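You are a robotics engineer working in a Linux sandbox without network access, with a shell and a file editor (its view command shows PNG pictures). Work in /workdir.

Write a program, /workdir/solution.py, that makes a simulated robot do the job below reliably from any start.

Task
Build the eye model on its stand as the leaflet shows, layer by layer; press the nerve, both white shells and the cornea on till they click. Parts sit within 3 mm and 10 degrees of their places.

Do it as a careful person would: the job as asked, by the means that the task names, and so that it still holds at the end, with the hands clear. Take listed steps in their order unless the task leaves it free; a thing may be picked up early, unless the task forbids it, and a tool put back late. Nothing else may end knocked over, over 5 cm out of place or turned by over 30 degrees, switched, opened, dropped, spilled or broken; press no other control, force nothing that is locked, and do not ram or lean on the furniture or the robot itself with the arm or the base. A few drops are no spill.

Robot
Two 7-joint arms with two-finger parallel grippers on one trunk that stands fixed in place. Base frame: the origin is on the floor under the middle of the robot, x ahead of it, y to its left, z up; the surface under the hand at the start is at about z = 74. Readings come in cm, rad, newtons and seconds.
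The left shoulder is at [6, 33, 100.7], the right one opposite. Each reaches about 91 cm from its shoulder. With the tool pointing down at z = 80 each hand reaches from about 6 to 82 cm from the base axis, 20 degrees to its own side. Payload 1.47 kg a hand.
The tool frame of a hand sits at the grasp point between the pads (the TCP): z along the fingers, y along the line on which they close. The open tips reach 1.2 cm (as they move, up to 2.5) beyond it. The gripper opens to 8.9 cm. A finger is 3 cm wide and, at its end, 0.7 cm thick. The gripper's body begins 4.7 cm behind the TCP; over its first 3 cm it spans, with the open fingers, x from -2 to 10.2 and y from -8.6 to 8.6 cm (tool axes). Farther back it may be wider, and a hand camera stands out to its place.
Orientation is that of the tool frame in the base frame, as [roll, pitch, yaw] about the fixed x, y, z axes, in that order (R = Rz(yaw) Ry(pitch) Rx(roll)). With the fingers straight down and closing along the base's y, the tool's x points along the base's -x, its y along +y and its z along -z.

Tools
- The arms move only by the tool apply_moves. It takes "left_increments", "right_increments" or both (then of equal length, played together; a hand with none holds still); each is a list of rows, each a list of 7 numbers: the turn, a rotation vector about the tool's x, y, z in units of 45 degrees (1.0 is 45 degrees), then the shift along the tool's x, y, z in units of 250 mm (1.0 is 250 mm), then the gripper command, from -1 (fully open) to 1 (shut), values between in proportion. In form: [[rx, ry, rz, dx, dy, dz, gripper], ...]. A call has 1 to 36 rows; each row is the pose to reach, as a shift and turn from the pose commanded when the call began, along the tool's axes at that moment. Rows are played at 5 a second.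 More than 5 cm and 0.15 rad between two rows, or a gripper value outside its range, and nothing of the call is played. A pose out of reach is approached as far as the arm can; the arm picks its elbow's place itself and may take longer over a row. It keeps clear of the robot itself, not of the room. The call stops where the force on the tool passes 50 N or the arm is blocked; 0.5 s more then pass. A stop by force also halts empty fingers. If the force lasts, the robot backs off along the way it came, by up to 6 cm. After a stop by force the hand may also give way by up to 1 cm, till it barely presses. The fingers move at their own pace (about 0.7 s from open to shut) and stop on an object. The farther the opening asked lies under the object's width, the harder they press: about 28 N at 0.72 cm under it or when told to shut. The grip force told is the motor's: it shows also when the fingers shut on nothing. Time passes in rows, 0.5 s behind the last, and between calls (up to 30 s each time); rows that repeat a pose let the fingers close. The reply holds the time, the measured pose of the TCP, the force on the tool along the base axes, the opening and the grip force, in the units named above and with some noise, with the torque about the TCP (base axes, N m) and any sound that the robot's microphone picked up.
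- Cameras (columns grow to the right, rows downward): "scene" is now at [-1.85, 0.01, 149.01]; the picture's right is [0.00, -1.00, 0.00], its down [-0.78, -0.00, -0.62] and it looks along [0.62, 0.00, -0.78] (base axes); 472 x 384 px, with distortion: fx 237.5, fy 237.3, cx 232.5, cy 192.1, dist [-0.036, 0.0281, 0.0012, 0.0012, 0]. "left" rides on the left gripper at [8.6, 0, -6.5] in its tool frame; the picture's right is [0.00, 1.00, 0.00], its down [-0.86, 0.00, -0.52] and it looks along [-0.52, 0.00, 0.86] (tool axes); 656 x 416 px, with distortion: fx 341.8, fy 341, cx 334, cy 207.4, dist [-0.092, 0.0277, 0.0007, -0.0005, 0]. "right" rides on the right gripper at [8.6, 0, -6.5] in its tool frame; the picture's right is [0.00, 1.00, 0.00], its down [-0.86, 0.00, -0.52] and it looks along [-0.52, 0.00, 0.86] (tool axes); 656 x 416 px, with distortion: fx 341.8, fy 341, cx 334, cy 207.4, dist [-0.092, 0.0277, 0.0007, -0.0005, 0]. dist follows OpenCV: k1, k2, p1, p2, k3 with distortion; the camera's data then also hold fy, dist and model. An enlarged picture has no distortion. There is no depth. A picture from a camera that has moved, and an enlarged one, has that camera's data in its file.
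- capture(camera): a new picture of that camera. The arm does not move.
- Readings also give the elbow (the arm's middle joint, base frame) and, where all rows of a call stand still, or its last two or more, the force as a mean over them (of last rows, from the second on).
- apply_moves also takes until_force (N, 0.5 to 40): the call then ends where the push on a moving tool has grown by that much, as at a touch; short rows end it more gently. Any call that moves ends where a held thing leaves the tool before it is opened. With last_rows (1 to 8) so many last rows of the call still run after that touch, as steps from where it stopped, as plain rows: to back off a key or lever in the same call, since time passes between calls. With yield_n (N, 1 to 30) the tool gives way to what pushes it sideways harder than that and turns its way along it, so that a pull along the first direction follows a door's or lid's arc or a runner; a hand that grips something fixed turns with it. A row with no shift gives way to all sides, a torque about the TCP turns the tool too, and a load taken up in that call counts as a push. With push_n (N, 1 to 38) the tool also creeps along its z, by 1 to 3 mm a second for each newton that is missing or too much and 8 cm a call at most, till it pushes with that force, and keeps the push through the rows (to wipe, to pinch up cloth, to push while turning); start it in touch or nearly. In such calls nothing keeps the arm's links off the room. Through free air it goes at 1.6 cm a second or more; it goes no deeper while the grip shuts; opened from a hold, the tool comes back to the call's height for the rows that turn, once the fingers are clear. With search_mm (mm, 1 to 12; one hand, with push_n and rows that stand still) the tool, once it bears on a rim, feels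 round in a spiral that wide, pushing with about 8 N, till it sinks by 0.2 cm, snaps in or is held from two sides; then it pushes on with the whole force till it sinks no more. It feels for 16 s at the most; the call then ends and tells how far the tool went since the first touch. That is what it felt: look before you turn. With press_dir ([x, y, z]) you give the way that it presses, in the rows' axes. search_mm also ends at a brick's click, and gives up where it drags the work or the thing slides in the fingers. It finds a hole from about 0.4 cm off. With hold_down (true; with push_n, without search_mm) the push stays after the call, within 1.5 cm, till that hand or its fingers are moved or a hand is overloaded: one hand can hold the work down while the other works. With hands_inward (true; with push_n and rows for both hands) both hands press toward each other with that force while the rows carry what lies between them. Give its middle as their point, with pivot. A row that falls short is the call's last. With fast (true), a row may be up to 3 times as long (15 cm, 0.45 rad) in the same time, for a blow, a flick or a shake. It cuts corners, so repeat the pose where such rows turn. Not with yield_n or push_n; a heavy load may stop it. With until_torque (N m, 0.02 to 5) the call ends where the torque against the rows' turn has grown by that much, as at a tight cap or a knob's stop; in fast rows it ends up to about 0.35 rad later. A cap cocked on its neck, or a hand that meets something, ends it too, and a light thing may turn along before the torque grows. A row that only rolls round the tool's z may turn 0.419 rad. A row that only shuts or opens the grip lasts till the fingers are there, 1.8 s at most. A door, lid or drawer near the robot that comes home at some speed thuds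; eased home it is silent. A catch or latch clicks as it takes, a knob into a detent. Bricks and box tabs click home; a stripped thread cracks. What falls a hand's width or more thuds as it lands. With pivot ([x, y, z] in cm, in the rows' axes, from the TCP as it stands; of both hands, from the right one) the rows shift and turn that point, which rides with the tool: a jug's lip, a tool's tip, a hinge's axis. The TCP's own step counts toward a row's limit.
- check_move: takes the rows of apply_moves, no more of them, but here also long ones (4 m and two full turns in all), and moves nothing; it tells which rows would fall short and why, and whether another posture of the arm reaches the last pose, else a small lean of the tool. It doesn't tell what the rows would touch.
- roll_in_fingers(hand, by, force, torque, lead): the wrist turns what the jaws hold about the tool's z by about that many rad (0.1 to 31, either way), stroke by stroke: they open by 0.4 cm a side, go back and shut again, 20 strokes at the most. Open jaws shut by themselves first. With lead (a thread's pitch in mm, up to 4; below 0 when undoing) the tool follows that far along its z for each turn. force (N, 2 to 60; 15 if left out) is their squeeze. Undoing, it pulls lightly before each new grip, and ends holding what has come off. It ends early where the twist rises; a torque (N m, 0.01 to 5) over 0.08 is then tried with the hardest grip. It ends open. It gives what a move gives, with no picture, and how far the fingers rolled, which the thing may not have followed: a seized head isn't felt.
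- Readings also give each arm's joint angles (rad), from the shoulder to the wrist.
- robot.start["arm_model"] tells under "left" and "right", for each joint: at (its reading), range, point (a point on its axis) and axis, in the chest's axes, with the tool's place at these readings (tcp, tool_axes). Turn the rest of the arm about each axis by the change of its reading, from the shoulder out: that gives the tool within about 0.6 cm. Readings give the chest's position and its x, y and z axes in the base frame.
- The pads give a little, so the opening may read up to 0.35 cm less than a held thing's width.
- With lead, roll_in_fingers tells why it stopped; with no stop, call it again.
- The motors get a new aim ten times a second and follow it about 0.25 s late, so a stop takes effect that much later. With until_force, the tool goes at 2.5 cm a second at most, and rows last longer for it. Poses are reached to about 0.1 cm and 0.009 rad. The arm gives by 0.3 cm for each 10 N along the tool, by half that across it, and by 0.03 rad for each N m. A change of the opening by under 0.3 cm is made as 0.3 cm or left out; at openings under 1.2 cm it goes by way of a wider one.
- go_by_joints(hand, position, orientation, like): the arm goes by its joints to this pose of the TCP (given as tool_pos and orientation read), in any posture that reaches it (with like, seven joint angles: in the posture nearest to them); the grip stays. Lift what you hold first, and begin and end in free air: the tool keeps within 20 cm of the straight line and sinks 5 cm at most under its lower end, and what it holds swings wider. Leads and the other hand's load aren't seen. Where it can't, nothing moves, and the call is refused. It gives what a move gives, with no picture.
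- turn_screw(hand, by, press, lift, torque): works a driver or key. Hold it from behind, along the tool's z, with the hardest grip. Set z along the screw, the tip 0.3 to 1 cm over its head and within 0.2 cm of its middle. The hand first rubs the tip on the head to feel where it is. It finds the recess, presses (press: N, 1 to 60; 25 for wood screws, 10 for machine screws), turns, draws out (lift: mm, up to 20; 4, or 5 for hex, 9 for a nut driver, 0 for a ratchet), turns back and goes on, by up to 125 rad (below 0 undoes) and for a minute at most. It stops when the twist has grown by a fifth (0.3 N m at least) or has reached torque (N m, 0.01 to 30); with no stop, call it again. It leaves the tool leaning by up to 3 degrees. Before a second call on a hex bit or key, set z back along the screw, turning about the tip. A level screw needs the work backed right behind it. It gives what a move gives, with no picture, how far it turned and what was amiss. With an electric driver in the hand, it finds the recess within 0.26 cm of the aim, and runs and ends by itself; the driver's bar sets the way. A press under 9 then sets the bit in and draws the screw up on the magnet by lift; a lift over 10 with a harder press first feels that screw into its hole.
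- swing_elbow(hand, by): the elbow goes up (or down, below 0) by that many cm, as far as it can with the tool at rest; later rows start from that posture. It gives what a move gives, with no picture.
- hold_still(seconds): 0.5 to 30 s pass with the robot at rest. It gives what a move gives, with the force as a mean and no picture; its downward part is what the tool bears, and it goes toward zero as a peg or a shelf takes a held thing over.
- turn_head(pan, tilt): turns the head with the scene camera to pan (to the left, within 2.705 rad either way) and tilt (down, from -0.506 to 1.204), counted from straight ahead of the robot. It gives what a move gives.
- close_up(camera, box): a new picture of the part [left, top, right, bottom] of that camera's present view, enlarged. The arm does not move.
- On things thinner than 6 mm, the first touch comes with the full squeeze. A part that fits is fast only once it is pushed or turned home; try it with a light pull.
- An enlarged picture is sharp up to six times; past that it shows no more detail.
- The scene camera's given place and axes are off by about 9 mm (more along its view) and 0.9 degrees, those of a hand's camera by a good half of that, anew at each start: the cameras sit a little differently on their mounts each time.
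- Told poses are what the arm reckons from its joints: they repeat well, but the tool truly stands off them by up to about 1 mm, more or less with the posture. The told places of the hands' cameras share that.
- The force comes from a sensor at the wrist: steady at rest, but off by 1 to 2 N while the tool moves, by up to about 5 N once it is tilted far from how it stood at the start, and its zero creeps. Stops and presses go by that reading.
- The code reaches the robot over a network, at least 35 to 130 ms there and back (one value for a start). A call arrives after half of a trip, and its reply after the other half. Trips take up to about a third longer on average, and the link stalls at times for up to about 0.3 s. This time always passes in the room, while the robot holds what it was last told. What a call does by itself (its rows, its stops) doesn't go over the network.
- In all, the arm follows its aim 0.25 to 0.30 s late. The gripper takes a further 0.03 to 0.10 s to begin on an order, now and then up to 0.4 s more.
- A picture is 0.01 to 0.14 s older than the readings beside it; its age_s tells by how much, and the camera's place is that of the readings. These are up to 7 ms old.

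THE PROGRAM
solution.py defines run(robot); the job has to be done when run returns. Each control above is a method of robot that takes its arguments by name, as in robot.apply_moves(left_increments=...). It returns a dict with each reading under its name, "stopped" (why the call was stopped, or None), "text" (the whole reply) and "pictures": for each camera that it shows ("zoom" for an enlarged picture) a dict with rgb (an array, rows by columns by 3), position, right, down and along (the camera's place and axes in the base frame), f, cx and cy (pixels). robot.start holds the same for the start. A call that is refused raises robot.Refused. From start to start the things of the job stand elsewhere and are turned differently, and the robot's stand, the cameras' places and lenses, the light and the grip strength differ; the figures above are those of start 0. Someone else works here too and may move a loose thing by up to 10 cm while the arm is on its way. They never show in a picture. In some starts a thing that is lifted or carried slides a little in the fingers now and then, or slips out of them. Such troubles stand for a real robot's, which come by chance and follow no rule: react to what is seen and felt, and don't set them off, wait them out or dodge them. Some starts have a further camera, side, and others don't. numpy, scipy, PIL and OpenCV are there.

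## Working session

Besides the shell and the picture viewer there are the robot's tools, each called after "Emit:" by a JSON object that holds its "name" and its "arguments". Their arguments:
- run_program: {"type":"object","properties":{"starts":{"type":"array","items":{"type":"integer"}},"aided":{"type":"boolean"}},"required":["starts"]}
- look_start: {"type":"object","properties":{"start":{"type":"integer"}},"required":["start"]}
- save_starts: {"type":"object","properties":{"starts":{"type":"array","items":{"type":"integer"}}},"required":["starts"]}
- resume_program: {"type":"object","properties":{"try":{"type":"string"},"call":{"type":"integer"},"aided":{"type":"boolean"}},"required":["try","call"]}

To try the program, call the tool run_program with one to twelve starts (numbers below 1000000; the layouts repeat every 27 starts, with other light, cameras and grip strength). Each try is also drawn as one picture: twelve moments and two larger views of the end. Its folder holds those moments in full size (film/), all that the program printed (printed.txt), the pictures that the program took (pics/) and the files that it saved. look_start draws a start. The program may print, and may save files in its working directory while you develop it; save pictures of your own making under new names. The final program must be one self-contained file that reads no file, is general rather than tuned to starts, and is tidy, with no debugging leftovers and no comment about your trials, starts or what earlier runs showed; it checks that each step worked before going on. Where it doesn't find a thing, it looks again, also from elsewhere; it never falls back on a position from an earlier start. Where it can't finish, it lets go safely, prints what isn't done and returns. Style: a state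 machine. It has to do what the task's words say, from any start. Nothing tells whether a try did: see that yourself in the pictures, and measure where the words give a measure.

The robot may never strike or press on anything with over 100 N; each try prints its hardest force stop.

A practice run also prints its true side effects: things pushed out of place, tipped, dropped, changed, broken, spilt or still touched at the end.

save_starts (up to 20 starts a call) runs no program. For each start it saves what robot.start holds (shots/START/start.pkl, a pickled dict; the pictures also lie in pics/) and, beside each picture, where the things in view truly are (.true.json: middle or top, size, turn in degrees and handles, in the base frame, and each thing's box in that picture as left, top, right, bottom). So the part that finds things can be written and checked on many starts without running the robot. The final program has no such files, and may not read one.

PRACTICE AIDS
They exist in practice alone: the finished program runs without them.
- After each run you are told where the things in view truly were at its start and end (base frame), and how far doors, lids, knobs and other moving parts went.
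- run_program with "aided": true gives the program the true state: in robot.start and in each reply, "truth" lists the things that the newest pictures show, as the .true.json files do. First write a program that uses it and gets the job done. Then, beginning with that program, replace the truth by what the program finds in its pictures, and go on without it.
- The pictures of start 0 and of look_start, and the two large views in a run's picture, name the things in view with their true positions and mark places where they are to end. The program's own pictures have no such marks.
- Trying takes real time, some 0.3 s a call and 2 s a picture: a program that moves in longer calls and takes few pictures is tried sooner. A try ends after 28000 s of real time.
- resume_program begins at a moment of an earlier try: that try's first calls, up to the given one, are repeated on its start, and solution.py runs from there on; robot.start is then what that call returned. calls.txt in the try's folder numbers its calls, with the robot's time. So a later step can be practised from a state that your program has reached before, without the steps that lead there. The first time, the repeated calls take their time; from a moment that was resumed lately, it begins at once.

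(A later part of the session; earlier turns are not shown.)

```bash
cd /workdir && cat src/40_hand.py
```

```text
# ---------------------------------------------------------------- the hands

FINGERS_DOWN = np.diag([-1.0, 1.0, -1.0])
TIDY_POSTURE = [0.1, -0.3, 0.0, 2.2, 0.0, 1.2, -2.6]


def tool_axes(yaw, lean=0.0):
    """Fingers down with the camera towards the robot, turned by yaw; a lean lowers the camera."""
    return turn(UP, yaw) @ FINGERS_DOWN @ turn(Y, -lean)


class Slipped(Exception):
    """What a hand held has left its fingers."""


class Stuck(Exception):
    """An arm has met something, or finds no way on from where it is."""


class Link:
    """The robot's controls. It keeps the newest readings, and whether a click was heard."""

    def __init__(self, robot):
        self.robot, self.readings, self.clicked = robot, robot.start, False

    def call(self, control, **arguments):
        reply = getattr(self.robot, control)(**arguments)
        self.clicked |= any(word in str(reply.get("heard")) for word in ("snap", "click"))
        if "left_tool_pos" in reply:
            self.readings = reply
        return reply


class Hand:
    """One arm. Poses are those of the fingers, as the hand's camera reports them. What it holds is in its own frame."""

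    def __init__(self, link, side):
        self.link, self.side, self.sign = link, side, 1 if side == "left" else -1
        self.start = link.robot.start
        self.shoulder = vec(*self.start["chest position"]) + self.start["arm_model"][side]["point"][0]
        self.camera, self.offset, self.asked, self.held, self.stopped = Camera(), Pose(), WIDEST, None, None

    def _read(self, name):
        return self.link.readings[f"{self.side}_{name}"]

    @property
    def told(self):
        return Pose(self._read("tool_pos"), Rotation.from_euler("xyz", self._read("orientation")).as_matrix())

    @property
    def pose(self):
        return self.told @ self.offset

    @property
    def opening(self):
        return self._read("opening")

    @property
    def force(self):
        return vec(*self._read("ft_force"))

    @property
    def joints(self):
        return self._read("joint angles")

    def _view(self, picture, held=None):
        view = View(picture, self.camera, self.opening, held)
        self.offset = self.told.inverse() @ view.tool
        return view

    def look(self):
        return self._view(self.link.call("capture", camera=self.side)["pictures"][self.side], self.held)

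    def outlook(self, pose):
        """The camera's field of view in that pose."""
        view = View(self.start["pictures"][self.side], self.camera, self.opening)
        view.tool = pose
        return view

    def zoom(self, body, margin):
        """An enlarged picture of the body and of what lies round it."""
        wide = self.outlook(self.pose)
        across = frame_on(unit(body.centre - wide.eye))[:, :2].T * (body.shape.reach + margin)
        middle = wide.project(body.centre)
        half = max(np.linalg.norm(wide.project(body.centre + np.vstack([across, -across])) - middle, axis=1).max(), 20)
        middle = np.clip(middle, 0, wide.size)
        box = np.concatenate([np.maximum(middle - half, 0), np.minimum(middle + half, wide.size)])
        return self._view(self.link.call("close_up", camera=self.side, box=box.tolist())["pictures"]["zoom"])

    def winding(self, pose):
        """How far the wrist is rolled from its stop (0 to 360 degrees), and the tool's lean as a rotation vector."""
        lean = swing(-UP, pose.axes[:, 2])
        yaw = heading(-lean.T @ pose.axes[:, 0])
        return self.sign * (yaw - self._bearing(pose.at, lean)) % 360, rotvec(lean)

    def spare_reach(self, pose):
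        """How much farther the wrist could go from the shoulder."""
        along = pose.axes[:, 2]
        arm = pose.at - 24.68 * along - self.shoulder
        return 64.87 - np.hypot(arm @ along, norm(np.cross(arm, along)) - 7.6)

    def wrist_bend(self, pose):
        """How far the tool is bent down from the line of the forearm, as a sine. Near 0 the wrist flips over."""
        arm = pose.at - 24.68 * pose.axes[:, 2] - self.shoulder
        out = unit(level(arm))
        arm -= 7.6 * square_to(out, pose.axes[:, 2])
        length = np.clip(norm(arm), 6, 65)
        pitch = np.arccos((length ** 2 + 314) / (70.2 * length)) - np.arctan2(arm[2], arm @ out) + 0.22
        return -pose.axes[:, 2] @ (out * np.sin(pitch) + UP * np.cos(pitch))

    def _bearing(self, at, lean):
        return heading(at + 25 * lean[:, 2] - self.shoulder)

    def path(self, goals, step, degrees):
        """Poses through the goals. The wrist rolls the way round that stays off its stop."""
        at, (wound, lean) = self.pose.at, self.winding(self.pose)
        wound += 360 * round((180 + np.degrees(self.joints[6]) - wound) / 360)
        poses = []
        for goal in goals:
            goal_wound, goal_lean = self.winding(goal)
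            if abs(goal_wound - wound) > 335:
                goal_wound -= np.copysign(360, goal_wound - wound)
            start_yaw = self._bearing(at, rotation(lean)) + self.sign * wound
            goal_yaw = self._bearing(goal.at, rotation(goal_lean)) + self.sign * goal_wound
            swept = abs(goal_yaw - start_yaw) + np.degrees(norm(goal_lean - lean))
            count = int(max(norm(goal.at - at) / step, swept / degrees)) + 1
            for k in np.arange(1, count + 1) / count:
                axes = rotation(lean + k * (goal_lean - lean)) @ tool_axes(start_yaw + k * (goal_yaw - start_yaw))
                poses.append(Pose(at + k * (goal.at - at), axes))
            at, wound, lean = goal.at, goal_wound, goal_lean
        return poses

    def _rows(self, poses, openings=None):
        rows, turned, from_here = [], np.zeros(3), self.pose.inverse()
        for pose, opening in zip(poses, openings or [self.asked] * len(poses)):
            step = from_here @ pose
            short = rotvec(step.axes)
            turned = min((short, short - 2 * np.pi * unit(short)), key=lambda way: norm(way - turned))
            grip = float(np.clip(1 - 2 * opening / WIDEST, -1, 1))
            rows.append([*(turned / (np.pi / 4)).tolist(), *(step.at / 25).tolist(), grip])
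        return {self.side + "_increments": rows}

    def _move(self, control, **arguments):
        self.stopped = self.link.call(control, **arguments)["stopped"]
        if self.held and ("left the tool" in str(self.stopped) or self.opening < 2 * self.held.shape.radius - 0.65):
            raise Slipped
        return not self.stopped

    def _play(self, poses, openings=None, **options):
        return self._move("apply_moves", **self._rows(poses, openings), **options)

    def reaches(self, *goals):
        reply = self.link.call("check_move", **self._rows(self.path(goals, 30, 40)))
        return not any("fall short" in key for key in reply)

    def is_at(self, goal):
        return norm(self.pose.at - goal.at) < 0.4 and norm(rotvec(self.pose.axes.T @ goal.axes)) < 0.04

    def go(self, *goals, step=4.0, **options):
        """Moves through the goals; tells whether the last one was reached."""
        poses = self.path(goals, step, 8.0)
        while poses:
            if not self._play(poses[:22], **options):
                return False
            poses = poses[22:]
            if poses and norm(poses[0].at - self.pose.at) > step + 0.6:
                return False
        return self.is_at(goals[-1])

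    def withdraw(self, goal):
        """Leaves a place where the hand may have been pressing, so that one move may not be enough."""
        return any(self.go(goal, step=1.5) for _ in range(3))

    def go_by_joints(self, goal):
        try:
            return self._move("go_by_joints", hand=self.side, position=goal.at.tolist(), like=TIDY_POSTURE,
                              orientation=Rotation.from_matrix(goal.axes).as_euler("xyz").tolist())
        except self.link.robot.Refused:
            return self.go(goal)

    def set_fingers(self, opening):
        """Opens or shuts the fingers gently."""
        self.asked = float(np.clip(opening, 0, WIDEST))
        count = int(np.clip(abs(self.asked - self.opening) / 0.32, 1, 8))
        openings = np.linspace(self.opening, self.asked, count + 1)[1:].tolist() + [self.asked]
        self._play([self.pose] * len(openings), openings)

    def bear_down(self, force, rest, depth):
        """Pushes down harder and harder, up to that force, a click or that depth, then eases off again.
        Rest is the force read in free air. The hand gives way to what pushes it sideways."""
        give, inward, was_clicked = 0.03, unit(level(self.shoulder - self.pose.at)), self.link.clicked
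        floor, self.stopped = self.pose.at[2] - depth, None
        for aim in (force, 1.0):
            for _ in range(14):
                felt, height = self.force - rest, self.pose.at[2]
                missing = aim - felt[2]
                over = height < floor or self.link.clicked != was_clicked or self.stopped
                if (missing < 0.8 or over) if aim == force else missing > -1.5:
                    break
                down = give * min(missing, max((52 - felt[2]) / 5, 2))
                step = 0.015 * level(felt) + down * (0.25 * inward - UP)
                self._play([self.pose.shifted(step * k) for k in (1 / 3, 2 / 3, 1)])
                gained = (self.force - rest - felt)[2]
                if abs(gained) > 1.5:
                    give = np.clip((down + self.pose.at[2] - height) / gained, 0.025, min(0.085, 1.7 * give))
                log(' bear', self.force - rest, self.pose.at, give * 100, self.link.clicked, self.stopped)  #dev

    def meets_a_hold(self, rest):
        """Lifts what is held a little; tells whether it pulls back, and then lowers the hand again."""
        start = self.pose
        for _ in range(8):
            self._play([self.pose.shifted(UP * 0.1)] * 2)
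            log(' pull', self.force - rest, self.pose.at - start.at)  #dev
            if (rest - self.force)[2] > 3.5:
                self.bear_down(0.9, rest, 0.3)
                return True
        return False

    def feel_for_hole(self):
        """Feels round with a light push till what the hand holds sinks in."""
        self._play([self.pose] * 4, push_n=10, search_mm=4, press_dir=(-UP @ self.pose.axes).tolist())
```

```bash
cd /workdir && cat src/36_scene.py src/34_survey.py
```

```text
# ---------------------------------------------------------------- what is where

class Part:
    """How a part is handled. Its bottom ends at seat over the table, centred on the guide. The pads pinch it
    at height pinch and reach past that by one of the bites. It may be let go as high as drop over its seat.
    It is pressed down at height press_at, with the fingers press_opening apart. Let go on the table,
    it rights itself from tilts of up to safe_tilt."""

    def __init__(self, name, guide, seat, pinch, bites, drop, press_at, press_opening, safe_tilt, clicks=False):
        self.name, self.guide, self.seat, self.pinch, self.bites, self.drop = name, guide, seat, pinch, bites, drop
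        self.press_at, self.press_opening, self.safe_tilt, self.clicks = press_at, press_opening, safe_tilt, clicks
        self.shape = SHAPES[name]
        self.width = 2 * self.shape.radius


PARTS = (
    Part("nerve", "stand", 1.36, 3.2, (0.75, 0.55, 0.4), 0.0, 4.61, 0.0, 0, clicks=True),
    Part("back shell", "nerve", 5.38, 3.35, (1.0, 0.6), 0.0, 1.33, 0.0, 102, clicks=True),
    Part("choroid", "back shell", 6.44, 2.5, (0.35,), 0.6, 2.7, 4.3, 106),
    Part("retina", "choroid", 6.74, 2.45, (0.35,), 0.6, 2.7, 3.7, 106),
    Part("vitreous", "retina", 7.01, 1.85, (0.25,), 1.1, 2.75, 2.2, 112),
    Part("lens", "vitreous", 9.51, 0.5, (0.25,), 0.3, 0.93, 0.0, 72),
    Part("ring", "lens", 9.8, 0.6, (0.4, 0.25), 0.2, 0.9, 2.5, 72),
    Part("iris", "ring", 10.5, 0.25, (0.2,), 0.4, 0.4, 0.0, 72),
    Part("front shell", "back shell", 8.78, 0.3, (0.15,), 0.1, 2.63, 2.0, 62, clicks=True),
    Part("cornea", "front shell", 11.09, 0.55, (0.2,), 0.1, 1.36, 0.0, 72, clicks=True),
)
NERVE = PARTS[0]
SHAPES.update({f"model {count}": Stack([("stand", 0)] + [(part.name, part.seat) for part in PARTS[:count]])
               for count in range(len(PARTS) + 1)})
# Parts of a clear colour are looked for first, so that the white and the glassy ones aren't mistaken for them.
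PLAINEST_FIRST = ("nerve", "choroid", "retina", "iris", "ring", "front shell", "back shell", "vitreous", "lens", "cornea")


class Scene:
    """The table, the boards, the stand with what is built on it, the loose parts, and the height of all else."""

    def __init__(self):
        self.table, self.foot, self.done = 74.0, None, 0
        self.boards, self.loose, self.doubts = [], {}, []
        self.heights = np.zeros(MAP.shape[:2])
        self.bare = self.in_front = np.zeros(MAP.shape[:2], bool)

    def on_stand(self, name, height=0.0):
        return Body(name, self.foot + UP * (height + SHAPES[name].height / 2))

    def seat(self, part):
        return self.on_stand(part.name, part.seat)

    def guide(self, part):
        return next(body for body in self.built() if body.name == part.guide)

    def model(self):
        return self.on_stand(f"model {self.done}")

    def built(self):
        return [] if self.foot is None else [self.on_stand("stand"), *map(self.seat, PARTS[:self.done])]

    def others(self, name=None):
        return [body for body in (*self.built(), *self.loose.values()) if body.name != name]

    def room(self, points, without=None):
        """How far the nearest of the points is from anything but the part named."""
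        height = self.heights[map_index(points)]
        over = points[:, 2] - self.table - height
        room = np.where(height > 0, over / 2, over).min()
        for pose, fixtures in self.boards:
            local = pose.inverse() @ points[points[:, 2] < self.table + 5]
            if len(local):
                out = np.abs(local[:, :2]) - BOARD[:2]
                room = min(room, np.maximum(out.max(1), local[:, 2]).min())
                for x, y, outer, inner, top in fixtures:
                    r = np.hypot(local[:, 0] - x, local[:, 1] - y)
                    room = min(room, np.maximum(np.maximum(r - outer, inner - r) - 0.2, local[:, 2] - top).min())
        for body in ([] if self.foot is None else [self.model()]) + list(self.loose.values()):
            near = points[((points - body.centre) ** 2).sum(1) < (body.shape.reach + 3) ** 2]
            if len(near) and body.name != without:
                room = min(room, body.distance(near).min())
        return float(min(room, 3.0))

    def chart(self, views):
        """Maps the bare table and the height of what is neither table nor kit."""
        bare = np.any([from_above(view, self.table)[2] for view in views], 0)
        points = map_points(self.table)
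        gaps = [(np.abs((pose.inverse() @ points)[..., :2]) - BOARD[:2]).max(2) for pose, _ in self.boards]
        from_kit = np.min(gaps + [distances(body.centre) - body.shape.reach for body in self.others()], 0)
        tall, low = heights_of_the_rest(bare, from_kit)
        self.heights, self.in_front = np.maximum(tall, low), tall < 3
        self.bare = bare & (from_kit > 0) & (np.abs(MAP[..., 1]) < 40)

    def find_model(self, views):
        """Looks for the stand all over the table; tells whether it was found."""
        name, best = f"model {self.done}", 0.45
        for place in candidates("stand", views, self.table, True):
            found = search(Body(name, level(place) + UP * (self.table + SHAPES[name].height / 2)), views, 2.0, 0)
            log('model', found.centre, found.support)  #dev
            if found.support > best and abs(found.lowest() - self.table) < 2.5:
                best, self.foot = found.support, found.at_height(0)
            if best > 0.6:
                break
        return best > 0.45

    def track_model(self, views, others=()):
        """Brings the model's place up to date; tells whether it is still about there."""
        found = search(self.model(), views, 1.0, 0, others)
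        log('track', found.centre - self.model().centre, found.support)  #dev
        if found.support > 0.4:
            self.foot = found.at_height(0)
        return found.support > 0.4

    def find_parts(self, views, names):
        """Looks for the parts all over the table. A far place counts for less, as does one that has proved wrong."""
        self.loose = {}
        for name in sorted(names, key=PLAINEST_FIRST.index):
            places = candidates(name, views, self.table, self.in_front)
            if self.done < len(PARTS) and name == PARTS[self.done].name:
                places.append(self.seat(PARTS[self.done]).centre)
            best = 0.25
            for place in places:
                body = search(Body(name, place), views, 1.2 + SHAPES[name].radius / 2.2, 180)
                away = norm(level(body.centre - self.foot))
                taken = away > 1 and any(norm(level(other.centre - body.centre)) < 0.8 * max(other.shape.radius, body.shape.radius)
                                         for other in self.others("stand") if other.name != name)
                doubts = sum(doubt.name == name and norm(doubt.centre - body.centre) < 1.5 for doubt in self.doubts)
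                worth = credit(body, views, self.table) * 0.7 ** doubts * min(1.2 - away / 150, 1)
                if worth > best and not taken:
                    best, self.loose[name] = worth, body
                if best > 0.7:
                    break
            log('found', name, best, name in self.loose and error(self.loose[name]))  #dev


# ---------------------------------------------------------------- finding things on the table

CELL = 0.25
MAP = grid(np.arange(25, 100, CELL), np.arange(-65, 65, CELL))

# Ranges of log(red / green), log(green / blue) and log brightness, each relative to the bare table.
WHITE, CLEAR = ((-0.09, 0.18), (-0.07, 0.14), (-0.2, 9)), ((-0.28, 0.01), (-0.19, 0.04), (-0.35, 9))
COLOURS = {
    "stand": ((-0.1, 0.15), (-0.2, 0.1), (-9, -0.7)),
    "nerve": ((-0.05, 0.33), (0.45, 9), (-1.2, 9)),
    "back shell": WHITE,
    "choroid": ((0.25, 9), (-0.15, 0.2), (-9, -0.65)),
    "retina": ((0.35, 9), (0.28, 9), (-1.6, 9)),
    "vitreous": CLEAR,
    "lens": ((-0.08, 0.22), (-0.02, 0.45), (0.1, 9)),
    "ring": ((0.25, 9), (-0.3, 0.1), (-0.9, 9)),
    "iris": ((-9, -0.2), (-9, -0.12), (-1.5, 9)),
    "front shell": WHITE,
    "cornea": CLEAR,
    "board": ((-0.12, 0.1), (-0.16, 0.05), (-9, -0.32)),
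}

BOARD = vec(9.5, 8.5, 0.8)  # half length, half width, thickness
# What stands on the left and on the right board: place, outer radius, inner radius and height.
FIXTURES = (
    ((4.9, 4.2, 0.4, 0, 0.6), (-4.75, 4.2, 1.05, 0, 0.8), (-6.2, -4.5, 0.88, 0.5, 1.1), (-1.0, -4.5, 0.8, 0, 0.8),
     (4.95, -4.5, 1.97, 1.65, 0.25)),
    ((5.5, 4.5, 1.87, 1.55, 0.25), (-0.55, 4.5, 1.74, 1.4, 0.25), (-6.2, 4.5, 0.5, 0, 0.8), (-5.5, -4.5, 1.64, 1.35, 0.25)))


def map_points(z):
    return np.dstack([MAP, np.full(MAP.shape[:2], z)])


def map_index(points):
    index = np.round((points[..., :2] - MAP[0, 0]) / CELL).astype(int)
    return tuple(np.moveaxis(np.clip(index, 0, np.array(MAP.shape[:2]) - 1), -1, 0))


def disc(radius):
    return cv2.getStructuringElement(cv2.MORPH_ELLIPSE, (2 * int(radius / CELL) + 1,) * 2)


def inside(area):
    """How far each place of the map lies within the area."""
    return CELL * cv2.distanceTransform(area.astype(np.uint8), cv2.DIST_L2, 5)


def distances(point):
    return np.linalg.norm(MAP - point[:2], axis=2)


def table_colour(views, table):
    """The log colour of the near part of the table, most of which is bare."""
    points, near = map_points(table), (MAP[..., 0] < 65) & (np.abs(MAP[..., 1]) < 40)
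    return np.median(np.log(np.vstack([view.sample(points)[view.shows(points) & near] for view in views])), 0)


def hues(view, points):
    colour = np.log(view.sample(points)) - view.camera.white
    return colour @ np.array([[1, 0, 1 / 3], [-1, 1, 1 / 3], [0, -1, 1 / 3]])


def from_above(view, z):
    """The map as the view shows it if all lay at height z: its hues, where it is covered, and where it is bare
    table. That is what is smooth and can be flooded from the near side without crossing an edge."""
    z = round(z, 1)
    if z not in view.maps:
        points = map_points(z)
        covered = view.shows(points, 0.25) & (np.linalg.norm(points - view.eye, axis=2) < 2.2 * (view.eye[2] - z))
        hue = cv2.GaussianBlur(hues(view, points).astype(np.float32), (0, 0), 0.6)
        slope = np.linalg.norm(np.stack(np.gradient(hue, axis=(0, 1))), axis=(0, 3))
        smooth = covered & (slope < 0.045) & (np.abs(hue[..., :2]).max(2) < 0.13) & (hue[..., 2] > -0.6)
        count, labels, stats, _ = cv2.connectedComponentsWithStats(
            cv2.morphologyEx(smooth.astype(np.uint8), cv2.MORPH_OPEN, disc(0.5)), connectivity=4)
        near = np.unique(labels[MAP[..., 0] < view.eye[0] + 6])
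        table = [k for k in near if k and stats[k, 4] * CELL ** 2 > 30 and hue[labels == k, 2].mean() > -0.35]
        view.maps[z] = hue, covered, np.isin(labels, table)
    return view.maps[z]


def likeness(name, hue):
    low, high = np.array(COLOURS[name], np.float32).T
    return np.clip(0.5 + np.minimum(hue - low, high - hue) / (0.06, 0.06, 0.25), 0, 1).prod(-1)


def colour_map(name, views, z):
    """For each place of the map, the share of the views covering it that show this colour; and where any covers it."""
    maps = [from_above(view, z) for view in views]
    count = sum(covered.astype(np.float32) for _, covered, _ in maps)
    total = sum(likeness(name, hue) * (covered & ~bare) for hue, covered, bare in maps)
    return (total / np.maximum(count, 1)).astype(np.float32), count > 0


def candidates(name, views, table, allowed):
    """Places where a blot has the colour and the size of the part, best first."""
    shape, z = SHAPES[name], table + (1.2 if name == "stand" else 2.0)
    alike = colour_map(name, views, z)[0]
    radius = max(shape.radius, 1.2)
    inner, outer = (cv2.filter2D(alike, -1, disc(r).astype(np.float32)) for r in (radius, shape.reach + 2))
    score = inner / disc(radius).sum() - (outer - inner) / (disc(shape.reach + 2).sum() - disc(radius).sum())
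    score *= allowed
    found = []
    while len(found) < 7 and score.max() > 0.12:
        place = MAP[np.unravel_index(score.argmax(), score.shape)]
        found.append(vec(*place, z))
        score[distances(place) < shape.reach + 1] = 0
    return found


def credit(body, views, table):
    """How much speaks for a fitted part, from 0 to 1: its edges, how fully it is seen, its colour,
    its being upright, and its not reaching into the table."""
    shown, shares = [0.0], []
    for view in views:
        shown.append(share_seen(body, view))
        if shown[-1] > 0.55:
            points = facing_grid(view, body.centre, 0.7 * body.shape.radius, 0.1)[0]
            shares.append(likeness(body.name, cv2.blur(hues(view, points), (3, 3))).mean())
    return (body.support * min(max(shown) / 0.8, 1) * min(2 * np.mean(shares or [0]), 1) * (1 - body.tilt() / 600)
            * np.clip(1.8 + body.lowest() - table, 0, 1))


def fit_board(pose, views):
    """Moves the board till its outline lies on edges of the pictures."""
    for reach in (1.5, 1.2, 0.9, 0.6, 0.4, 0.3):
        normal, wish = np.diag([1.0, 1.0, 100.0]), np.zeros(3)
        for view, (k, sign) in itertools.product(views, itertools.product((0, 1), (1, -1))):
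            out, along = sign * pose.axes[:, k], pose.axes[:, 1 - k]
            middle = pose.at + out * BOARD[k]
            middle -= UP * BOARD[2] * ((view.eye - middle) @ out > 0)
            points = middle + np.linspace(-0.9, 0.9, 21)[:, None] * along * BOARD[1 - k]
            points = points[view.shows(points, 0.3)]
            if len(points):
                across, miss, clearness = view.find_edges(points, np.tile(along, (len(points), 1)), False, reach)
                slopes = np.column_stack([across[:, :2], np.cross(points - pose.at, across)[:, 2]])
                weighted = slopes.T * clearness / (1 + (3 * miss / reach) ** 2) / 0.3 ** 2
                normal, wish = normal + weighted @ slopes, wish + weighted @ miss
        step = np.linalg.solve(normal, wish)
        pose = Pose(pose.at + level(step), rotation(UP * step[2]) @ pose.axes)
    return pose


def find_boards(views, table):
    """The two dark boards, each as its pose and its fixtures."""
    dark, covered = colour_map("board", views, table + 0.6)
    steps = grid(*[np.arange(-56, 57) * CELL] * 2)
    yaws, scores = np.arange(-42, 43, 3), []
    for yaw in yaws:
        out = (np.abs(steps @ turn(UP, yaw)[:2, :2]) - BOARD[:2]).max(2)
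        band = -np.sign(out) * np.clip(1.5 - np.abs(out), 0, 1)
        scores.append(cv2.filter2D((dark - 0.5) * covered, -1, (band / np.abs(band).sum()).astype(np.float32)))
    scores, boards = np.array(scores), []
    while len(boards) < 2 and scores.max() > 0.15:
        k, *index = np.unravel_index(scores.argmax(), scores.shape)
        place = vec(*MAP[tuple(index)], table + BOARD[2])
        scores[:, distances(place) < 16] = 0
        boards.append((fit_board(Pose(place, turn(UP, yaws[k])), views), FIXTURES[int(place[1] < 0)]))
    return boards


def heights_of_the_rest(bare, from_kit):
    """How high things are taken to be where the map shows neither table nor kit, as two maps. What hides all
    behind it, as the leaflet does, rises steeply. What has table behind it is low, or a shadow if next to the kit."""
    known = cv2.morphologyEx((bare | (from_kit < 1)).astype(np.uint8), cv2.MORPH_CLOSE, disc(1.5)) > 0
    last = np.where(known, MAP[..., 0], 0).max(0).astype(np.float32)
    last = np.maximum(cv2.morphologyEx(last[None], cv2.MORPH_CLOSE, np.ones((1, int(10 / CELL) | 1)))[0], 50)
    tall, low = MAP[..., 0] > last, ~known & (from_kit > 3.5) & (MAP[..., 0] > 42)
    return np.minimum(2.75 * inside(tall), 27), np.minimum(2.75 * inside(low), 7.5)
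```

```bash
cd /workdir && cat src/30_view.py src/32_fit.py; cat exp/logger.py exp/devrun.py dev.py t14.py
```

```text
# ---------------------------------------------------------------- pictures

CAMERA = Pose((8.6, 0, -6.5), np.column_stack([Y, unit(vec(-0.8564, 0, -0.5163)), unit(vec(-0.5163, 0, 0.8564))]))
WIDEST = 8.88
PAD = 1.5  # half of a finger's width
GLASS_TINT = vec(-5.0, 3.5, 1.5)  # weights on log red, green and blue


def tip_depth(opening):
    """How far the fingertips reach beyond the TCP; they swing on an arc."""
    return np.sqrt(30.25 - (opening / 2 - 0.9) ** 2) - 3.0


def finger_thickness(behind_tip):
    return np.interp(behind_tip, (0, 1.0, 2.2, 3.8, 6.0), (0.7, 0.75, 1.35, 1.5, 3.5))


class Camera:
    """Where a hand's camera sits in the frame of the fingers, and what it shows for the bare table."""

    def __init__(self):
        self.mount = CAMERA
        self.white = None
        self.calibrated = False


class View:
    """A picture, with the pose and the opening of the hand that took it, and what it holds in the way."""

    def __init__(self, picture, camera, opening, held=None):
        u, _, vt = np.linalg.svd(np.column_stack([picture["right"], picture["down"], picture["along"]]))
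        self.tool = Pose(picture["position"], u @ vt) @ CAMERA.inverse()
        self.camera, self.opening, self.held, self.maps = camera, opening, held, {}
        self.focal = vec(picture["f"], picture.get("fy", picture["f"]))
        self.middle = vec(picture["cx"], picture["cy"])
        self.lens = picture.get("dist")
        self.image = cv2.GaussianBlur(picture["rgb"].astype(np.float32), (0, 0), 0.7) + 14
        self.size = vec(*self.image.shape[1::-1])

    @property
    def eye(self):
        return self.tool @ self.camera.mount.at

    def pixel_at(self, point):
        """The width of a pixel, in cm, at that point."""
        return norm(point - self.eye) / self.focal[0]

    def project(self, points):
        seen = (self.tool @ self.camera.mount).inverse() @ points
        flat = np.clip(seen[..., :2] / np.maximum(seen[..., 2:], 0.1), -3, 3)
        if self.lens is not None:
            k1, k2, p1, p2 = self.lens[:4]
            r2, xy = (flat ** 2).sum(-1, keepdims=True), flat[..., :1] * flat[..., 1:]
            skew = 2 * xy * (p1, p2) + (r2 + 2 * flat ** 2) * (p2, p1)
            flat = flat * (1 + k1 * r2 + k2 * r2 ** 2) + skew
        return flat * self.focal + self.middle

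    def sample(self, points):
        """The colours at a two-dimensional array of points."""
        pixels = self.project(points).astype(np.float32)
        return cv2.remap(self.image, pixels, None, cv2.INTER_LINEAR, borderMode=cv2.BORDER_REPLICATE)

    def frames(self, points):
        pixels = self.project(points)
        return ((pixels > 2) & (pixels < self.size - 3)).all(-1)

    def shows(self, points, margin=0.1):
        """Which points are in the picture and not behind a finger."""
        eye = self.camera.mount.at
        rays = self.tool.inverse() @ points - eye
        clear = self.frames(points)
        if self.held:
            clear &= np.linalg.norm(np.cross(unit(rays), self.held.centre - eye), axis=-1) > self.held.shape.reach
        for x in np.linspace(-PAD - margin, PAD + margin, 7):
            part = (x - eye[0]) / np.minimum(rays[..., 0], -1e-6)
            out = np.abs(eye[1] + part * rays[..., 1]) - self.opening / 2
            behind = tip_depth(self.opening) - eye[2] - part * rays[..., 2]
            clear &= ~((part < 1) & (behind > -margin) & (out > -margin) & (out < finger_thickness(behind) + margin))
        return clear

    def find_edges(self, points, tangents, tinted, reach):
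        """For each point of a model: the direction across its edge, how far off the picture has it, and how clearly."""
        across = unit(np.cross(tangents, points - self.eye))
        pixel = self.pixel_at(points.mean(0))
        reach = max(reach, 3 * pixel)
        steps = np.linspace(-reach, reach, 2 * int(min(reach / pixel, 16)) + 5)
        line = points[:, None] + steps[:, None] * across[:, None]
        side = tangents[:, None] * max(0.03, pixel)
        profile = sum(self.sample(line + k * side) for k in (-1, 0, 1))
        profile /= profile.mean(1, keepdims=True)
        rise = np.linalg.norm(profile[:, :-2] - profile[:, 2:], axis=2)
        if np.any(tinted):
            tint = cv2.GaussianBlur(np.log(profile) @ GLASS_TINT, (5, 1), 0.8)
            rise[tinted] = np.maximum(tint[:, :-2] - tint[:, 2:], 0)[tinted]
        peaks = (rise[:, 1:-1] >= rise[:, 2:]) & (rise[:, 1:-1] > rise[:, :-2])
        merit = peaks * rise[:, 1:-1] * np.exp(-2 * (steps[2:-2] / reach) ** 2)
        best, each = merit.argmax(1), np.arange(len(points))
        before, top, after = (rise[each, best + k] for k in range(3))
        between = np.clip(0.5 * (before - after) / np.minimum(before - 2 * top + after, -1e-9), -1, 1)
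        clearness = (merit.max(1) > 0) * top ** 2 / (top ** 2 + 0.07 ** 2)
        return across, steps[best + 2] + between * (steps[1] - steps[0]), clearness


# ---------------------------------------------------------------- measuring things in pictures

FINE = (0.25, 0.2, 0.15, 0.1, 0.08, 0.08)

# Edges of the wide-open fingers, as pairs of end points; the other finger is their mirror image.
FINGER_EDGES = np.array([
    [(-1.512, 4.46, -2.4), (-1.512, 4.46, 0.8)],
    [(-1.2, 4.53, 1.2), (1.1, 4.53, 1.2)],
    [(1.6, 5.14, -0.2), (1.6, 5.14, 0.9)],
    [(1.513, 4.75, 1.037), (1.513, 5.0, 1.037)],
    [(0.87, 5.77, -2.6), (0.87, 5.77, -1.0)]])


def finger_edges():
    points, tangents = [], []
    for start, end in np.concatenate([FINGER_EDGES, FINGER_EDGES * (1, -1, 1)]):
        count = int(norm(end - start) / 0.08)
        points.append(np.linspace(start, end, count))
        tangents.append(np.tile(unit(end - start), (count, 1)))
    return np.vstack(points), np.vstack(tangents)


def seen_edges(body, view, others):
    points, tangents, tinted = body.edges(view.eye, body.shape.spacing)
    seen = view.shows(points)
    for other in others:
        if norm(np.cross(other.centre - view.eye, unit(body.centre - view.eye))) < body.shape.reach + other.shape.reach:
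            seen &= ~other.hides(points, view.eye, 0.04)
    return points[seen], tangents[seen], tinted[seen]


def share_seen(body, view, others=()):
    """How much of the body's edges the picture shows past the fingers and the other bodies."""
    return len(seen_edges(body, view, others)[0]) / len(body.edges(view.eye, body.shape.spacing)[0])


def fit(body, views, others=(), reaches=FINE, slack=(1.0, 30.0)):
    """Moves the body till its edges lie on those of the pictures. The slack (cm, degrees) says how far
    the first guess may be off. The result tells how much of its edges was found (support, 0 to 1)."""
    guess, drifts = body, np.zeros((len(views), 3))
    unsure = [0.0001 * norm(view.eye - body.centre) ** 2 if len(views) > 1 else 1e-4 for view in views]
    prior = 1 / np.repeat([slack[0], np.radians(slack[1]), *unsure], 3) ** 2
    for reach in reaches:
        normal = np.diag(prior)
        wish = prior * np.concatenate([guess.centre - body.centre, np.cross(body.axis, guess.axis), -drifts.ravel()])
        found = []
        for k, view in enumerate(views):
            points, tangents, tinted = seen_edges(body, view, others)
            if len(points) < 8:
                continue
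            across, miss, clearness = view.find_edges(points + drifts[k], tangents, tinted, reach)
            noise = max(0.02, 0.4 * view.pixel_at(body.centre))
            slopes = np.zeros((len(points), len(prior)))
            slopes[:, :6] = np.hstack([across, np.cross(points - body.centre, across)])
            slopes[:, 6 + 3 * k:9 + 3 * k] = across
            weighted = slopes.T * clearness / (1 + (miss / max(reach / 4, noise)) ** 2) / (2 * noise) ** 2
            normal += weighted @ slopes
            wish += weighted @ miss
            found.append(clearness * np.exp(-0.5 * (miss / (1.5 * noise)) ** 2))
        step = np.linalg.solve(normal, wish)
        body = Body(body.name, body.centre + step[:3], rotation(step[3:6]) @ body.axis)
        drifts += step[6:].reshape(-1, 3)
    found = np.concatenate(found or [[0.0]])
    body.support, body.merit = float(found.mean()), float((found - 0.3).sum())
    return body


def share_in_view(body, view):
    return float(view.shows(facing_grid(view, body.centre, 0.7 * body.shape.reach, 0.35 * body.shape.reach)[0]).mean())


def facing_grid(view, centre, half, cell):
    """A square of points round the centre that faces the camera, and its two axes."""
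    axes = frame_on(unit(view.eye - centre))[:, :2].T
    steps = np.arange(-round(half / cell), round(half / cell) + 1) * cell
    return centre + grid(steps, steps) @ axes, axes


class Patch:
    """A piece of a picture round a point, turned to face the camera, in which a shape is searched."""

    TURNS = 24

    def __init__(self, view, name, near, leeway):
        shape = SHAPES[name]
        self.name, self.near, self.eye, self.templates = name, near, view.eye, {}
        self.towards, self.cell = unit(view.eye - near), 0.045 + shape.radius / 70
        points, self.axes = facing_grid(view, near, shape.reach * 1.25 + leeway + 0.2, self.cell)
        image = cv2.resize(view.sample(cv2.resize(points, None, fx=2, fy=2)), points.shape[:2], interpolation=cv2.INTER_AREA)
        maps = np.where(view.shows(points), self._edge_maps(np.log(image), name in GLASS) - 0.3, 0)
        self.span, self.middle = int(leeway / self.cell), len(points) // 2
        self.windows = np.lib.stride_tricks.sliding_window_view(maps.astype(np.float32), (2 * self.span + 1,) * 2, axis=(1, 2))

    def _edge_maps(self, image, with_tint):
        """For each direction, how near each pixel is to an edge across it; then the same for tint that ends there."""
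        rows, columns = np.gradient(cv2.GaussianBlur(image, (0, 0), 0.7), axis=(0, 1))
        turns = np.arange(self.TURNS) * 2 * np.pi / self.TURNS
        slopes = [(rows * np.cos(a) + columns * np.sin(a), columns * np.cos(a) - rows * np.sin(a)) for a in turns]
        rises = [np.linalg.norm(across, axis=2) - 1.3 * np.linalg.norm(along, axis=2)
                 for across, along in slopes[:self.TURNS // 2]] * 2
        if with_tint:
            rises += [-across @ GLASS_TINT - 1.3 * np.abs(along @ GLASS_TINT) for across, along in slopes]
        rises = np.maximum(rises, 0).astype(np.float32) ** 2
        return np.array([cv2.GaussianBlur(rise / (rise + 0.04 ** 2), (0, 0), 0.7) for rise in rises])

    def _template(self, polar):
        if polar not in self.templates:
            axis = self.towards * np.cos(np.radians(polar)) + self.axes[0] * np.sin(np.radians(polar))
            points, tangents, tinted = Body(self.name, self.near, axis).edges(self.eye, 2.5 * self.cell)
            nearness = norm(self.eye - self.near) / ((self.eye - points) @ self.towards)
            self.templates[polar] = ((points - self.near) @ self.axes.T @ (1, 1j) * nearness / self.cell,
                                     np.angle(np.cross(tangents, points - self.eye) @ self.axes.T @ (1, 1j)), tinted)
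        return self.templates[polar]

    def match(self, axis):
        """The best score of the shape with this axis, and a point on the ray through its middle."""
        spots, normals, tinted = self._template(3 * round(angle(axis, self.towards) / 3))
        spin = np.angle(self.axes @ axis @ (1, 1j))
        spots = spots * np.exp(1j * spin) + (self.middle - self.span + 0.5) * (1 + 1j)
        kinds = np.round((normals + spin) * self.TURNS / (2 * np.pi)).astype(int) % self.TURNS + self.TURNS * tinted
        score = self.windows[kinds, spots.real.astype(int), spots.imag.astype(int)].sum(0)
        best = np.unravel_index(score.argmax(), score.shape)
        return score[best], self.near + (np.array(best) - self.span) * self.cell @ self.axes


def directions_near(axis, degrees, step=9.0):
    axes, found = frame_on(axis), []
    for polar in np.radians(np.arange(0, degrees + 0.1, step)):
        spins = np.linspace(0, 2 * np.pi, int(360 / step * np.sin(polar)) + 2)[:-1]
        found += [axes @ vec(np.sin(polar) * np.cos(a), np.sin(polar) * np.sin(a), np.cos(polar)) for a in spins]
    return found


def search(guess, views, leeway, degrees, others=()):
    """The pose that explains the pictures best, among all shifts and tilts round the guess."""
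    views = [view for view in views if share_in_view(guess, view) > 0.35]
    patches = [Patch(view, guess.name, guess.centre, leeway) for view in views]

    def ranked(axes):
        results = []
        for axis in axes:
            normal, wish, total = np.eye(3) * 0.005, guess.centre * 0.005, 0
            for patch in patches:
                score, point = patch.match(axis)
                ray = unit(point - patch.eye)
                off_ray = np.eye(3) - np.outer(ray, ray)
                normal, wish, total = normal + off_ray, wish + off_ray @ point, total + score
            results.append((total, Body(guess.name, np.linalg.solve(normal, wish), axis)))
        return [body for _, body in sorted(results, key=lambda result: -result[0])]

    def best_fit(starts):
        fits = [fit(body, views, others, (0.15, 0.15, 0.12, 0.1, 0.08), (0.4, 8 if degrees else 0.1)) for body in starts]
        return max(fits, key=lambda body: body.merit - abs(body.merit) * angle(body.axis, guess.axis) / (4 * degrees + 9))

    tilted = []
    for body in ranked(directions_near(guess.axis, min(degrees, 90) if guess.name in REVERSIBLE else degrees)):
        if degrees and len(tilted) < 3 and all(angle(body.axis, other.axis) > 14 for other in tilted):
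            tilted.append(body)
    best = best_fit([guess, *ranked([guess.axis]), *(ranked(directions_near(body.axis, 6, 3))[0] for body in tilted)])
    if 0.3 < best.support < 0.75:  # it may have settled on neighbouring edges
        best = best_fit(best.placed(Pose(0.17 * way)) for way in (0 * X, X, Y, -X, -Y))
    return best


def calibrate(camera, finger_views, body=None, body_views=(), reaches=FINE):
    """Finds the camera's mount from the fingers and from a body that stood still for several views."""
    fingers = finger_edges()
    prior = 1 / np.concatenate([[0.6] * 3, [0.015] * 3, [1.0] * 3, [0.005] * 3, [0.012] * 3 * len(body_views)]) ** 2
    for reach in reaches:
        normal, wish = np.diag(prior), np.zeros(len(prior))
        wish[:6] = prior[:6] * np.concatenate([CAMERA.at - camera.mount.at, rotvec(CAMERA.axes @ camera.mount.axes.T)])
        for k, view in enumerate([*body_views, *finger_views]):
            on_body = k < len(body_views)
            points, tangents = seen_edges(body, view, ())[:2] if on_body else (view.tool @ fingers[0], fingers[1] @ view.tool.axes.T)
            if len(points) < 8:
                continue
            across, miss, clearness = view.find_edges(points, tangents, False, reach)
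            slopes = np.zeros((len(points), len(prior)))
            slopes[:, :6] = -np.hstack([across @ view.tool.axes, np.cross(points - view.eye, across) @ view.tool.axes])
            if on_body:
                slopes[:, 6:12] = np.hstack([across, np.cross(points - body.centre, across)])
                slopes[:, 12 + 3 * k:15 + 3 * k] = across
            weighted = slopes.T * clearness ** 2 / (1 + (miss / max(reach / 5, 0.015)) ** 2) / 0.03 ** 2
            normal += weighted @ slopes
            wish += weighted @ miss
        step = np.linalg.solve(normal, wish)
        camera.mount = Pose(camera.mount.at + step[:3], rotation(step[3:6]) @ camera.mount.axes)
        if body_views:
            body = Body(body.name, body.centre + step[6:9], body.axis)
    return body


def calibrate_roughly(camera, views):
    """Tries all small shifts of the camera for the one that puts the fingers on edges of the pictures."""
    points, tangents = finger_edges()
    across = unit(np.cross(tangents, points - CAMERA.at)) * 0.06
    camera.mount = CAMERA
    for cell in (0.12, 0.04):
        steps = np.arange(-12, 13) * cell if cell > 0.1 else np.arange(-3, 4) * cell
        shifts = grid(steps, steps, steps * 1.2).reshape(-1, 3) @ CAMERA.axes.T
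        spots, score = points[::4] - shifts[:, None], 0
        for view in views:
            rise = np.log(view.sample(view.tool @ (spots + across[::4])) / view.sample(view.tool @ (spots - across[::4]))).mean(2)
            score = score + np.tanh(2 * np.abs(rise)).sum(1)
        camera.mount = camera.mount.shifted(shifts[score.argmax()])
    calibrate(camera, views, reaches=(0.2, 0.15, 0.12, 0.1))


import pickle, time
np.set_printoptions(suppress=True, linewidth=200, precision=2)
class Logger:
    """dev only: records calls and pictures"""
    def __init__(s, robot):
        s.r=robot; s.start=robot.start; s.Refused=robot.Refused; s.tag=''; s.f=open('log.pkl','wb'); s.n=0; s.read={k:v for k,v in robot.start.items() if k not in('pictures','text')}
        pickle.dump(dict(call='start',reply=robot.start),s.f); s.truth={}; s.note(robot.start)
    def note(s,r):
        for t in r.get('truth') or []: s.truth[NAMES.get(t['name'],t['name'])]=t
    def state(s):
        j=s.job; S=j.scene; b=lambda b:b and (b.name,b.centre,b.axis)
        return dict(foot=S.foot,done=S.done,table=S.table,loose=[b(x) for x in S.loose.values()],boards=[(p.at,p.axes,f) for p,f in S.boards],side=j.hand.side,
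            **{h.side:((h.camera.mount.at,h.camera.mount.axes),h.camera.white,b(h.held),(h.offset.at,h.offset.axes)) for h in j.hands})
    def __getattr__(s,name):
        def call(**kw):
            r=getattr(s.r,name)(**kw); s.n+=1; s.note(r)
            if 'left_tool_pos' in r: s.read={k:v for k,v in r.items() if k not in('pictures','text')}
            pickle.dump(dict(state=s.state(),call=name,n=s.n,kw=kw,reply=dict(r),tag=s.tag,read=s.read),s.f); s.f.flush()
            return r
        return call
NAMES={'model stand':'stand','choroid cup':'choroid','retina cup':'retina','vitreous body':'vitreous','model lens':'lens','ciliary ring':'ring','iris disc':'iris','optic nerve':'nerve','back sclera shell':'back shell','front sclera shell':'front shell','cornea':'cornea'}



ROBOT=None
def log(*a):
    def f(x):
        if isinstance(x,(float,np.floating)): return '%.2f'%x
        if isinstance(x,(list,np.ndarray)): return '['+' '.join('%.2f'%v for v in x)+']'
        return str(x)
    line='%.0f #%d '%(ROBOT.read['time'],ROBOT.n)+' '.join(map(f,a))
    open('dev.txt','a').write(line+'\n')
def error(body):
    t=ROBOT.truth.get(body.name)
    return 'at [%.1f %.1f %.1f] t%.0f '%(*body.centre,body.tilt())+('err [%.2f %.2f %.2f] tilt %s'%(*(body.centre-t['centre']),t['tilt']) if t else '')
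PATIENCE=5
def run(robot):
    global ROBOT
    ROBOT=robot=Logger(robot)
    robot.job=Job(robot)
    try: robot.job.run()
    except Exception:
        import traceback; print(traceback.format_exc()[-700:]); log(traceback.format_exc())
import glob,pickle,sys,time
for _f in sorted(glob.glob('/workdir/src/*.py')): exec(compile(open(_f).read(),_f,'exec'))
from showlog import tile
log=lambda *a:None; error=lambda b:""
np.set_printoptions(suppress=True,linewidth=200,precision=2)
NAMES={'model stand':'stand','choroid cup':'choroid','retina cup':'retina','vitreous body':'vitreous','model lens':'lens','ciliary ring':'ring','iris disc':'iris','optic nerve':'nerve','back sclera shell':'back shell','front sclera shell':'front shell','cornea':'cornea'}
def entries(run):
    with open(f'/workdir/runs/{run}/log.pkl','rb') as f:
        while True:
            try: yield pickle.load(f)
            except (EOFError,pickle.UnpicklingError): return
def load(run):
    cams={h:Camera() for h in HANDS}; views=[]; T={}
    for e in entries(run):
        r=e['reply']
        for t in r.get('truth') or []: T.setdefault(NAMES.get(t['name'],t['name']),t)
        if e['call'] in('capture','close_up'):
            h=e['kw']['camera']; d=r['pictures'][h if e['call']=='capture' else 'zoom']
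            v=View(d,cams[h],e['read'][h+'_opening']); v.rgb=d['rgb']; v.tag=e['tag']; v.side=h; v.n=e['n']; v.wide=e['call']=='capture'; v.truth={NAMES.get(t['name'],t['name']):t for t in r.get('truth') or []}; views.append(v)
    return views,cams,T
def draw(v,bodies,k=1,cols=((0,255,0),(255,0,255),(0,255,255),(255,255,0))):
    im=cv2.resize(v.rgb,None,fx=k,fy=k,interpolation=cv2.INTER_CUBIC)
    for i,b in enumerate(bodies):
        P=b.edges(v.eye,.15)[0] if hasattr(b,'edges') else b
        for u in (v.project(P)+.5)*k-.5: cv2.circle(im,(int(u[0]*16),int(u[1]*16)),18,cols[i%len(cols)],-1,cv2.LINE_AA,4)
    return im
RUNS5=[f'005_start{s}' for s in (27,28,29,30,31,32,34,36,37,38,39,40)]
def load5(run):
    views,cams,T=load(run); M=pickle.load(open('/workdir/mounts5.pkl','rb'))
    for h in HANDS: cams[h].mount=Pose(*M[run,h])
    return views,cams,T
def loadba(run):
    views,cams,T=load(run); M=pickle.load(open('/workdir/ba3.pkl','rb'))
    for h in HANDS: cams[h].mount=Pose(*M[run,h][:2])
    for v in views:
        off=M[run,v.side][2]; k=0 if v.tag[:7]=='survey0' else 1 if v.tag[:7]=='survey1' else 2; v.tool=v.tool.shifted(off[:3]+off[3+3*k:6+3*k])
    return views,cams,T
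def facing(v,b,half,size=400,dots=True):
    P,ax=facing_grid(v,b.centre,half,2*half/size); im=np.clip(v.sample(P)-14,0,255).astype(np.uint8).copy()
    if dots:
        E=b.edges(v.eye,.15)[0]; t=unit(v.eye-b.centre); F=(E-b.centre)@ax.T*(norm(v.eye-b.centre)/((v.eye-E)@t))[:,None]/(2*half/size)+len(P)//2
        for u in F: cv2.circle(im,(int(u[1]*16),int(u[0]*16)),20,(0,255,0),-1,cv2.LINE_AA,4)
    return im
def whiten(views,cams):
    for h in HANDS:
        vs=[v for v in views if v.side==h and v.wide and 'survey' in v.tag]; P=map_points(74)
        cams[h].white=table_colour(vs,74.0)
    return [v for v in views if v.wide and 'survey' in v.tag]
class Halt(BaseException): pass
class Replay:
    class Refused(Exception): pass
    def __init__(s,run,stop):
        s.E=entries(run); s.start=next(s.E)['reply']; s.stop=stop; s.n=0
    def __getattr__(s,name):
        def call(**kw):
            if s.n>=s.stop: raise Halt
            e=next(s.E); s.n=e['n']; assert e['call']==name,(e['n'],e['call'],name); return e['reply']
        return call
def state_at(run,n):
    """job with the logged state just before call n, and the view taken by call n"""
    E=entries(run); st=next(E)['reply']
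    class R: start=st
    job=Job(R)
    for e in E:
        if e['n']==n: break
    s=e['state']; S=job.scene; mk=lambda b:b and Body(*b)
    S.foot,S.done,S.table=s['foot'],s['done'],s['table']; S.loose={b[0]:mk(b) for b in s['loose']}; S.boards=[(Pose(a,x),f) for a,x,f in s['boards']]
    job.link.readings=e['read']; job.hand=job.hands[HANDS.index(s['side'])]
    for h in job.hands:
        m,h.camera.white,held,off=s[h.side]; h.camera.mount=Pose(*m); h.held=mk(held); h.offset=Pose(*off)
    v=None
    if 'camera' in e['kw']:
        h=job.hands[HANDS.index(e['kw']['camera'])]; d=e['reply']['pictures'][h.side if e['call']=='capture' else 'zoom']
        v=h._view(d,h.held if e['call']=='capture' else None); v.rgb=d['rgb']
    return job,v
def save(ims,cols=4,size=340,name='/tmp/a.png'):
    ims=[cv2.resize(i,(size,size),interpolation=cv2.INTER_AREA) for i in ims]; ims+=[ims[0]*0]*(-len(ims)%cols)
    cv2.imwrite(name,cv2.cvtColor(np.vstack([np.hstack(ims[k:k+cols]) for k in range(0,len(ims),cols)]),cv2.COLOR_RGB2BGR))
from dev import *
import dev
st=pickle.load(open('shots/0/start.pkl','rb'))
class R: start=st
P5=pickle.load(open('poses5.pkl','rb'))
def scene5(run):
    import os
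    f=f'/tmp/scene_{run}.pkl'
    if not os.path.exists(f):
        views,cams,T=load5(run); W=whiten(views,cams)
        S=Scene(); S.find_model(W); S.boards=find_boards(W,74); S.loose={p.name:Body(p.name,*P5[run,p.name][:2]) for p in PARTS}; S.chart(W)
        pickle.dump((S.foot,[(p.at,p.axes,x) for p,x in S.boards],S.heights,S.bare),open(f,'wb'))
    S=Scene(); S.foot,B,S.heights,S.bare=pickle.load(open(f,'rb')); S.boards=[(Pose(a,x),k) for a,x,k in B]
    S.loose={p.name:Body(p.name,*P5[run,p.name][:2]) for p in PARTS}
    return S
class FH(Hand):
    at=Pose((42,0,100),tool_axes(0))
    pose=property(lambda s:s.at)
    opening=property(lambda s:s.op)
def settle(p,b):
    ax=unit(level(b.axis)) if p is NERVE else UP if b.tilt()<p.safe_tilt else -UP
    n=Body(p.name,level(b.centre),ax); return Body(p.name,n.centre+UP*(74-n.lowest()),ax)
def story(S,p,H,always=False):
    o=[]
    for k in range(4):
        b=S.loose[p.name]; h,far=sorted(H,key=lambda h:norm(h.shoulder-b.centre)); g=next(grasps(S,h,p,b),None)
        gain=(g[0] if g else 170)-3-.6*(norm(far.shoulder-b.centre)-norm(h.shoulder-b.centre))
        if gain>0:
            g2=next(grasps(S,far,p,b),None)
            if g2 and g2[0]<gain: g,h=g2,far
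        if not g: o.append('NONE'); break
        h.at=g[1]; h.op=p.width; h.held=held=g[1].inverse()@b; del S.loose[p.name]; pl=next(placements(S,h,p,held),None)
        lean=lambda q:'%+.0f@%.0f'%(-angle(q.axes[:,2],-UP)*np.sign(q.axes[2,0]),heading(q.axes[:,2]))
        o.append('%s t%.0f c%.0f %s'%(h.side[0],b.tilt(),g[0],lean(g[1])))
        if pl and pl[0]<30:
            o.append('place c%.0f %s'%(pl[0],lean(pl[1])))
            if not always and k==0 and g[0]<12 and p is not NERVE: o=[]
            break
        pd=next(put_downs(S,h,p),None)
        if not pd: o.append('NOPUT'); break
        n=pd[1]@held; o.append('put c%.0f %s t%.0f d%.1f (%.0f %.0f);'%(pd[0],lean(pd[1]),n.tilt(),n.lowest()-74,*n.centre[:2])); S.loose[p.name]=settle(p,n)
    S.loose.pop(p.name,None)
    for h in H: h.held=None
    return o and [p.name[:4]+':']+o
if __name__=='__main__':
  for run in RUNS5[int(sys.argv[1])::2]:
    S=scene5(run); t1=time.time(); H=[FH(Link(R),s) for s in HANDS]; o=[]
    for p in PARTS: o+=story(S,p,H); S.done+=1
    print(run[9:],*o,'%.0fs'%(time.time()-t1),flush=True)
```

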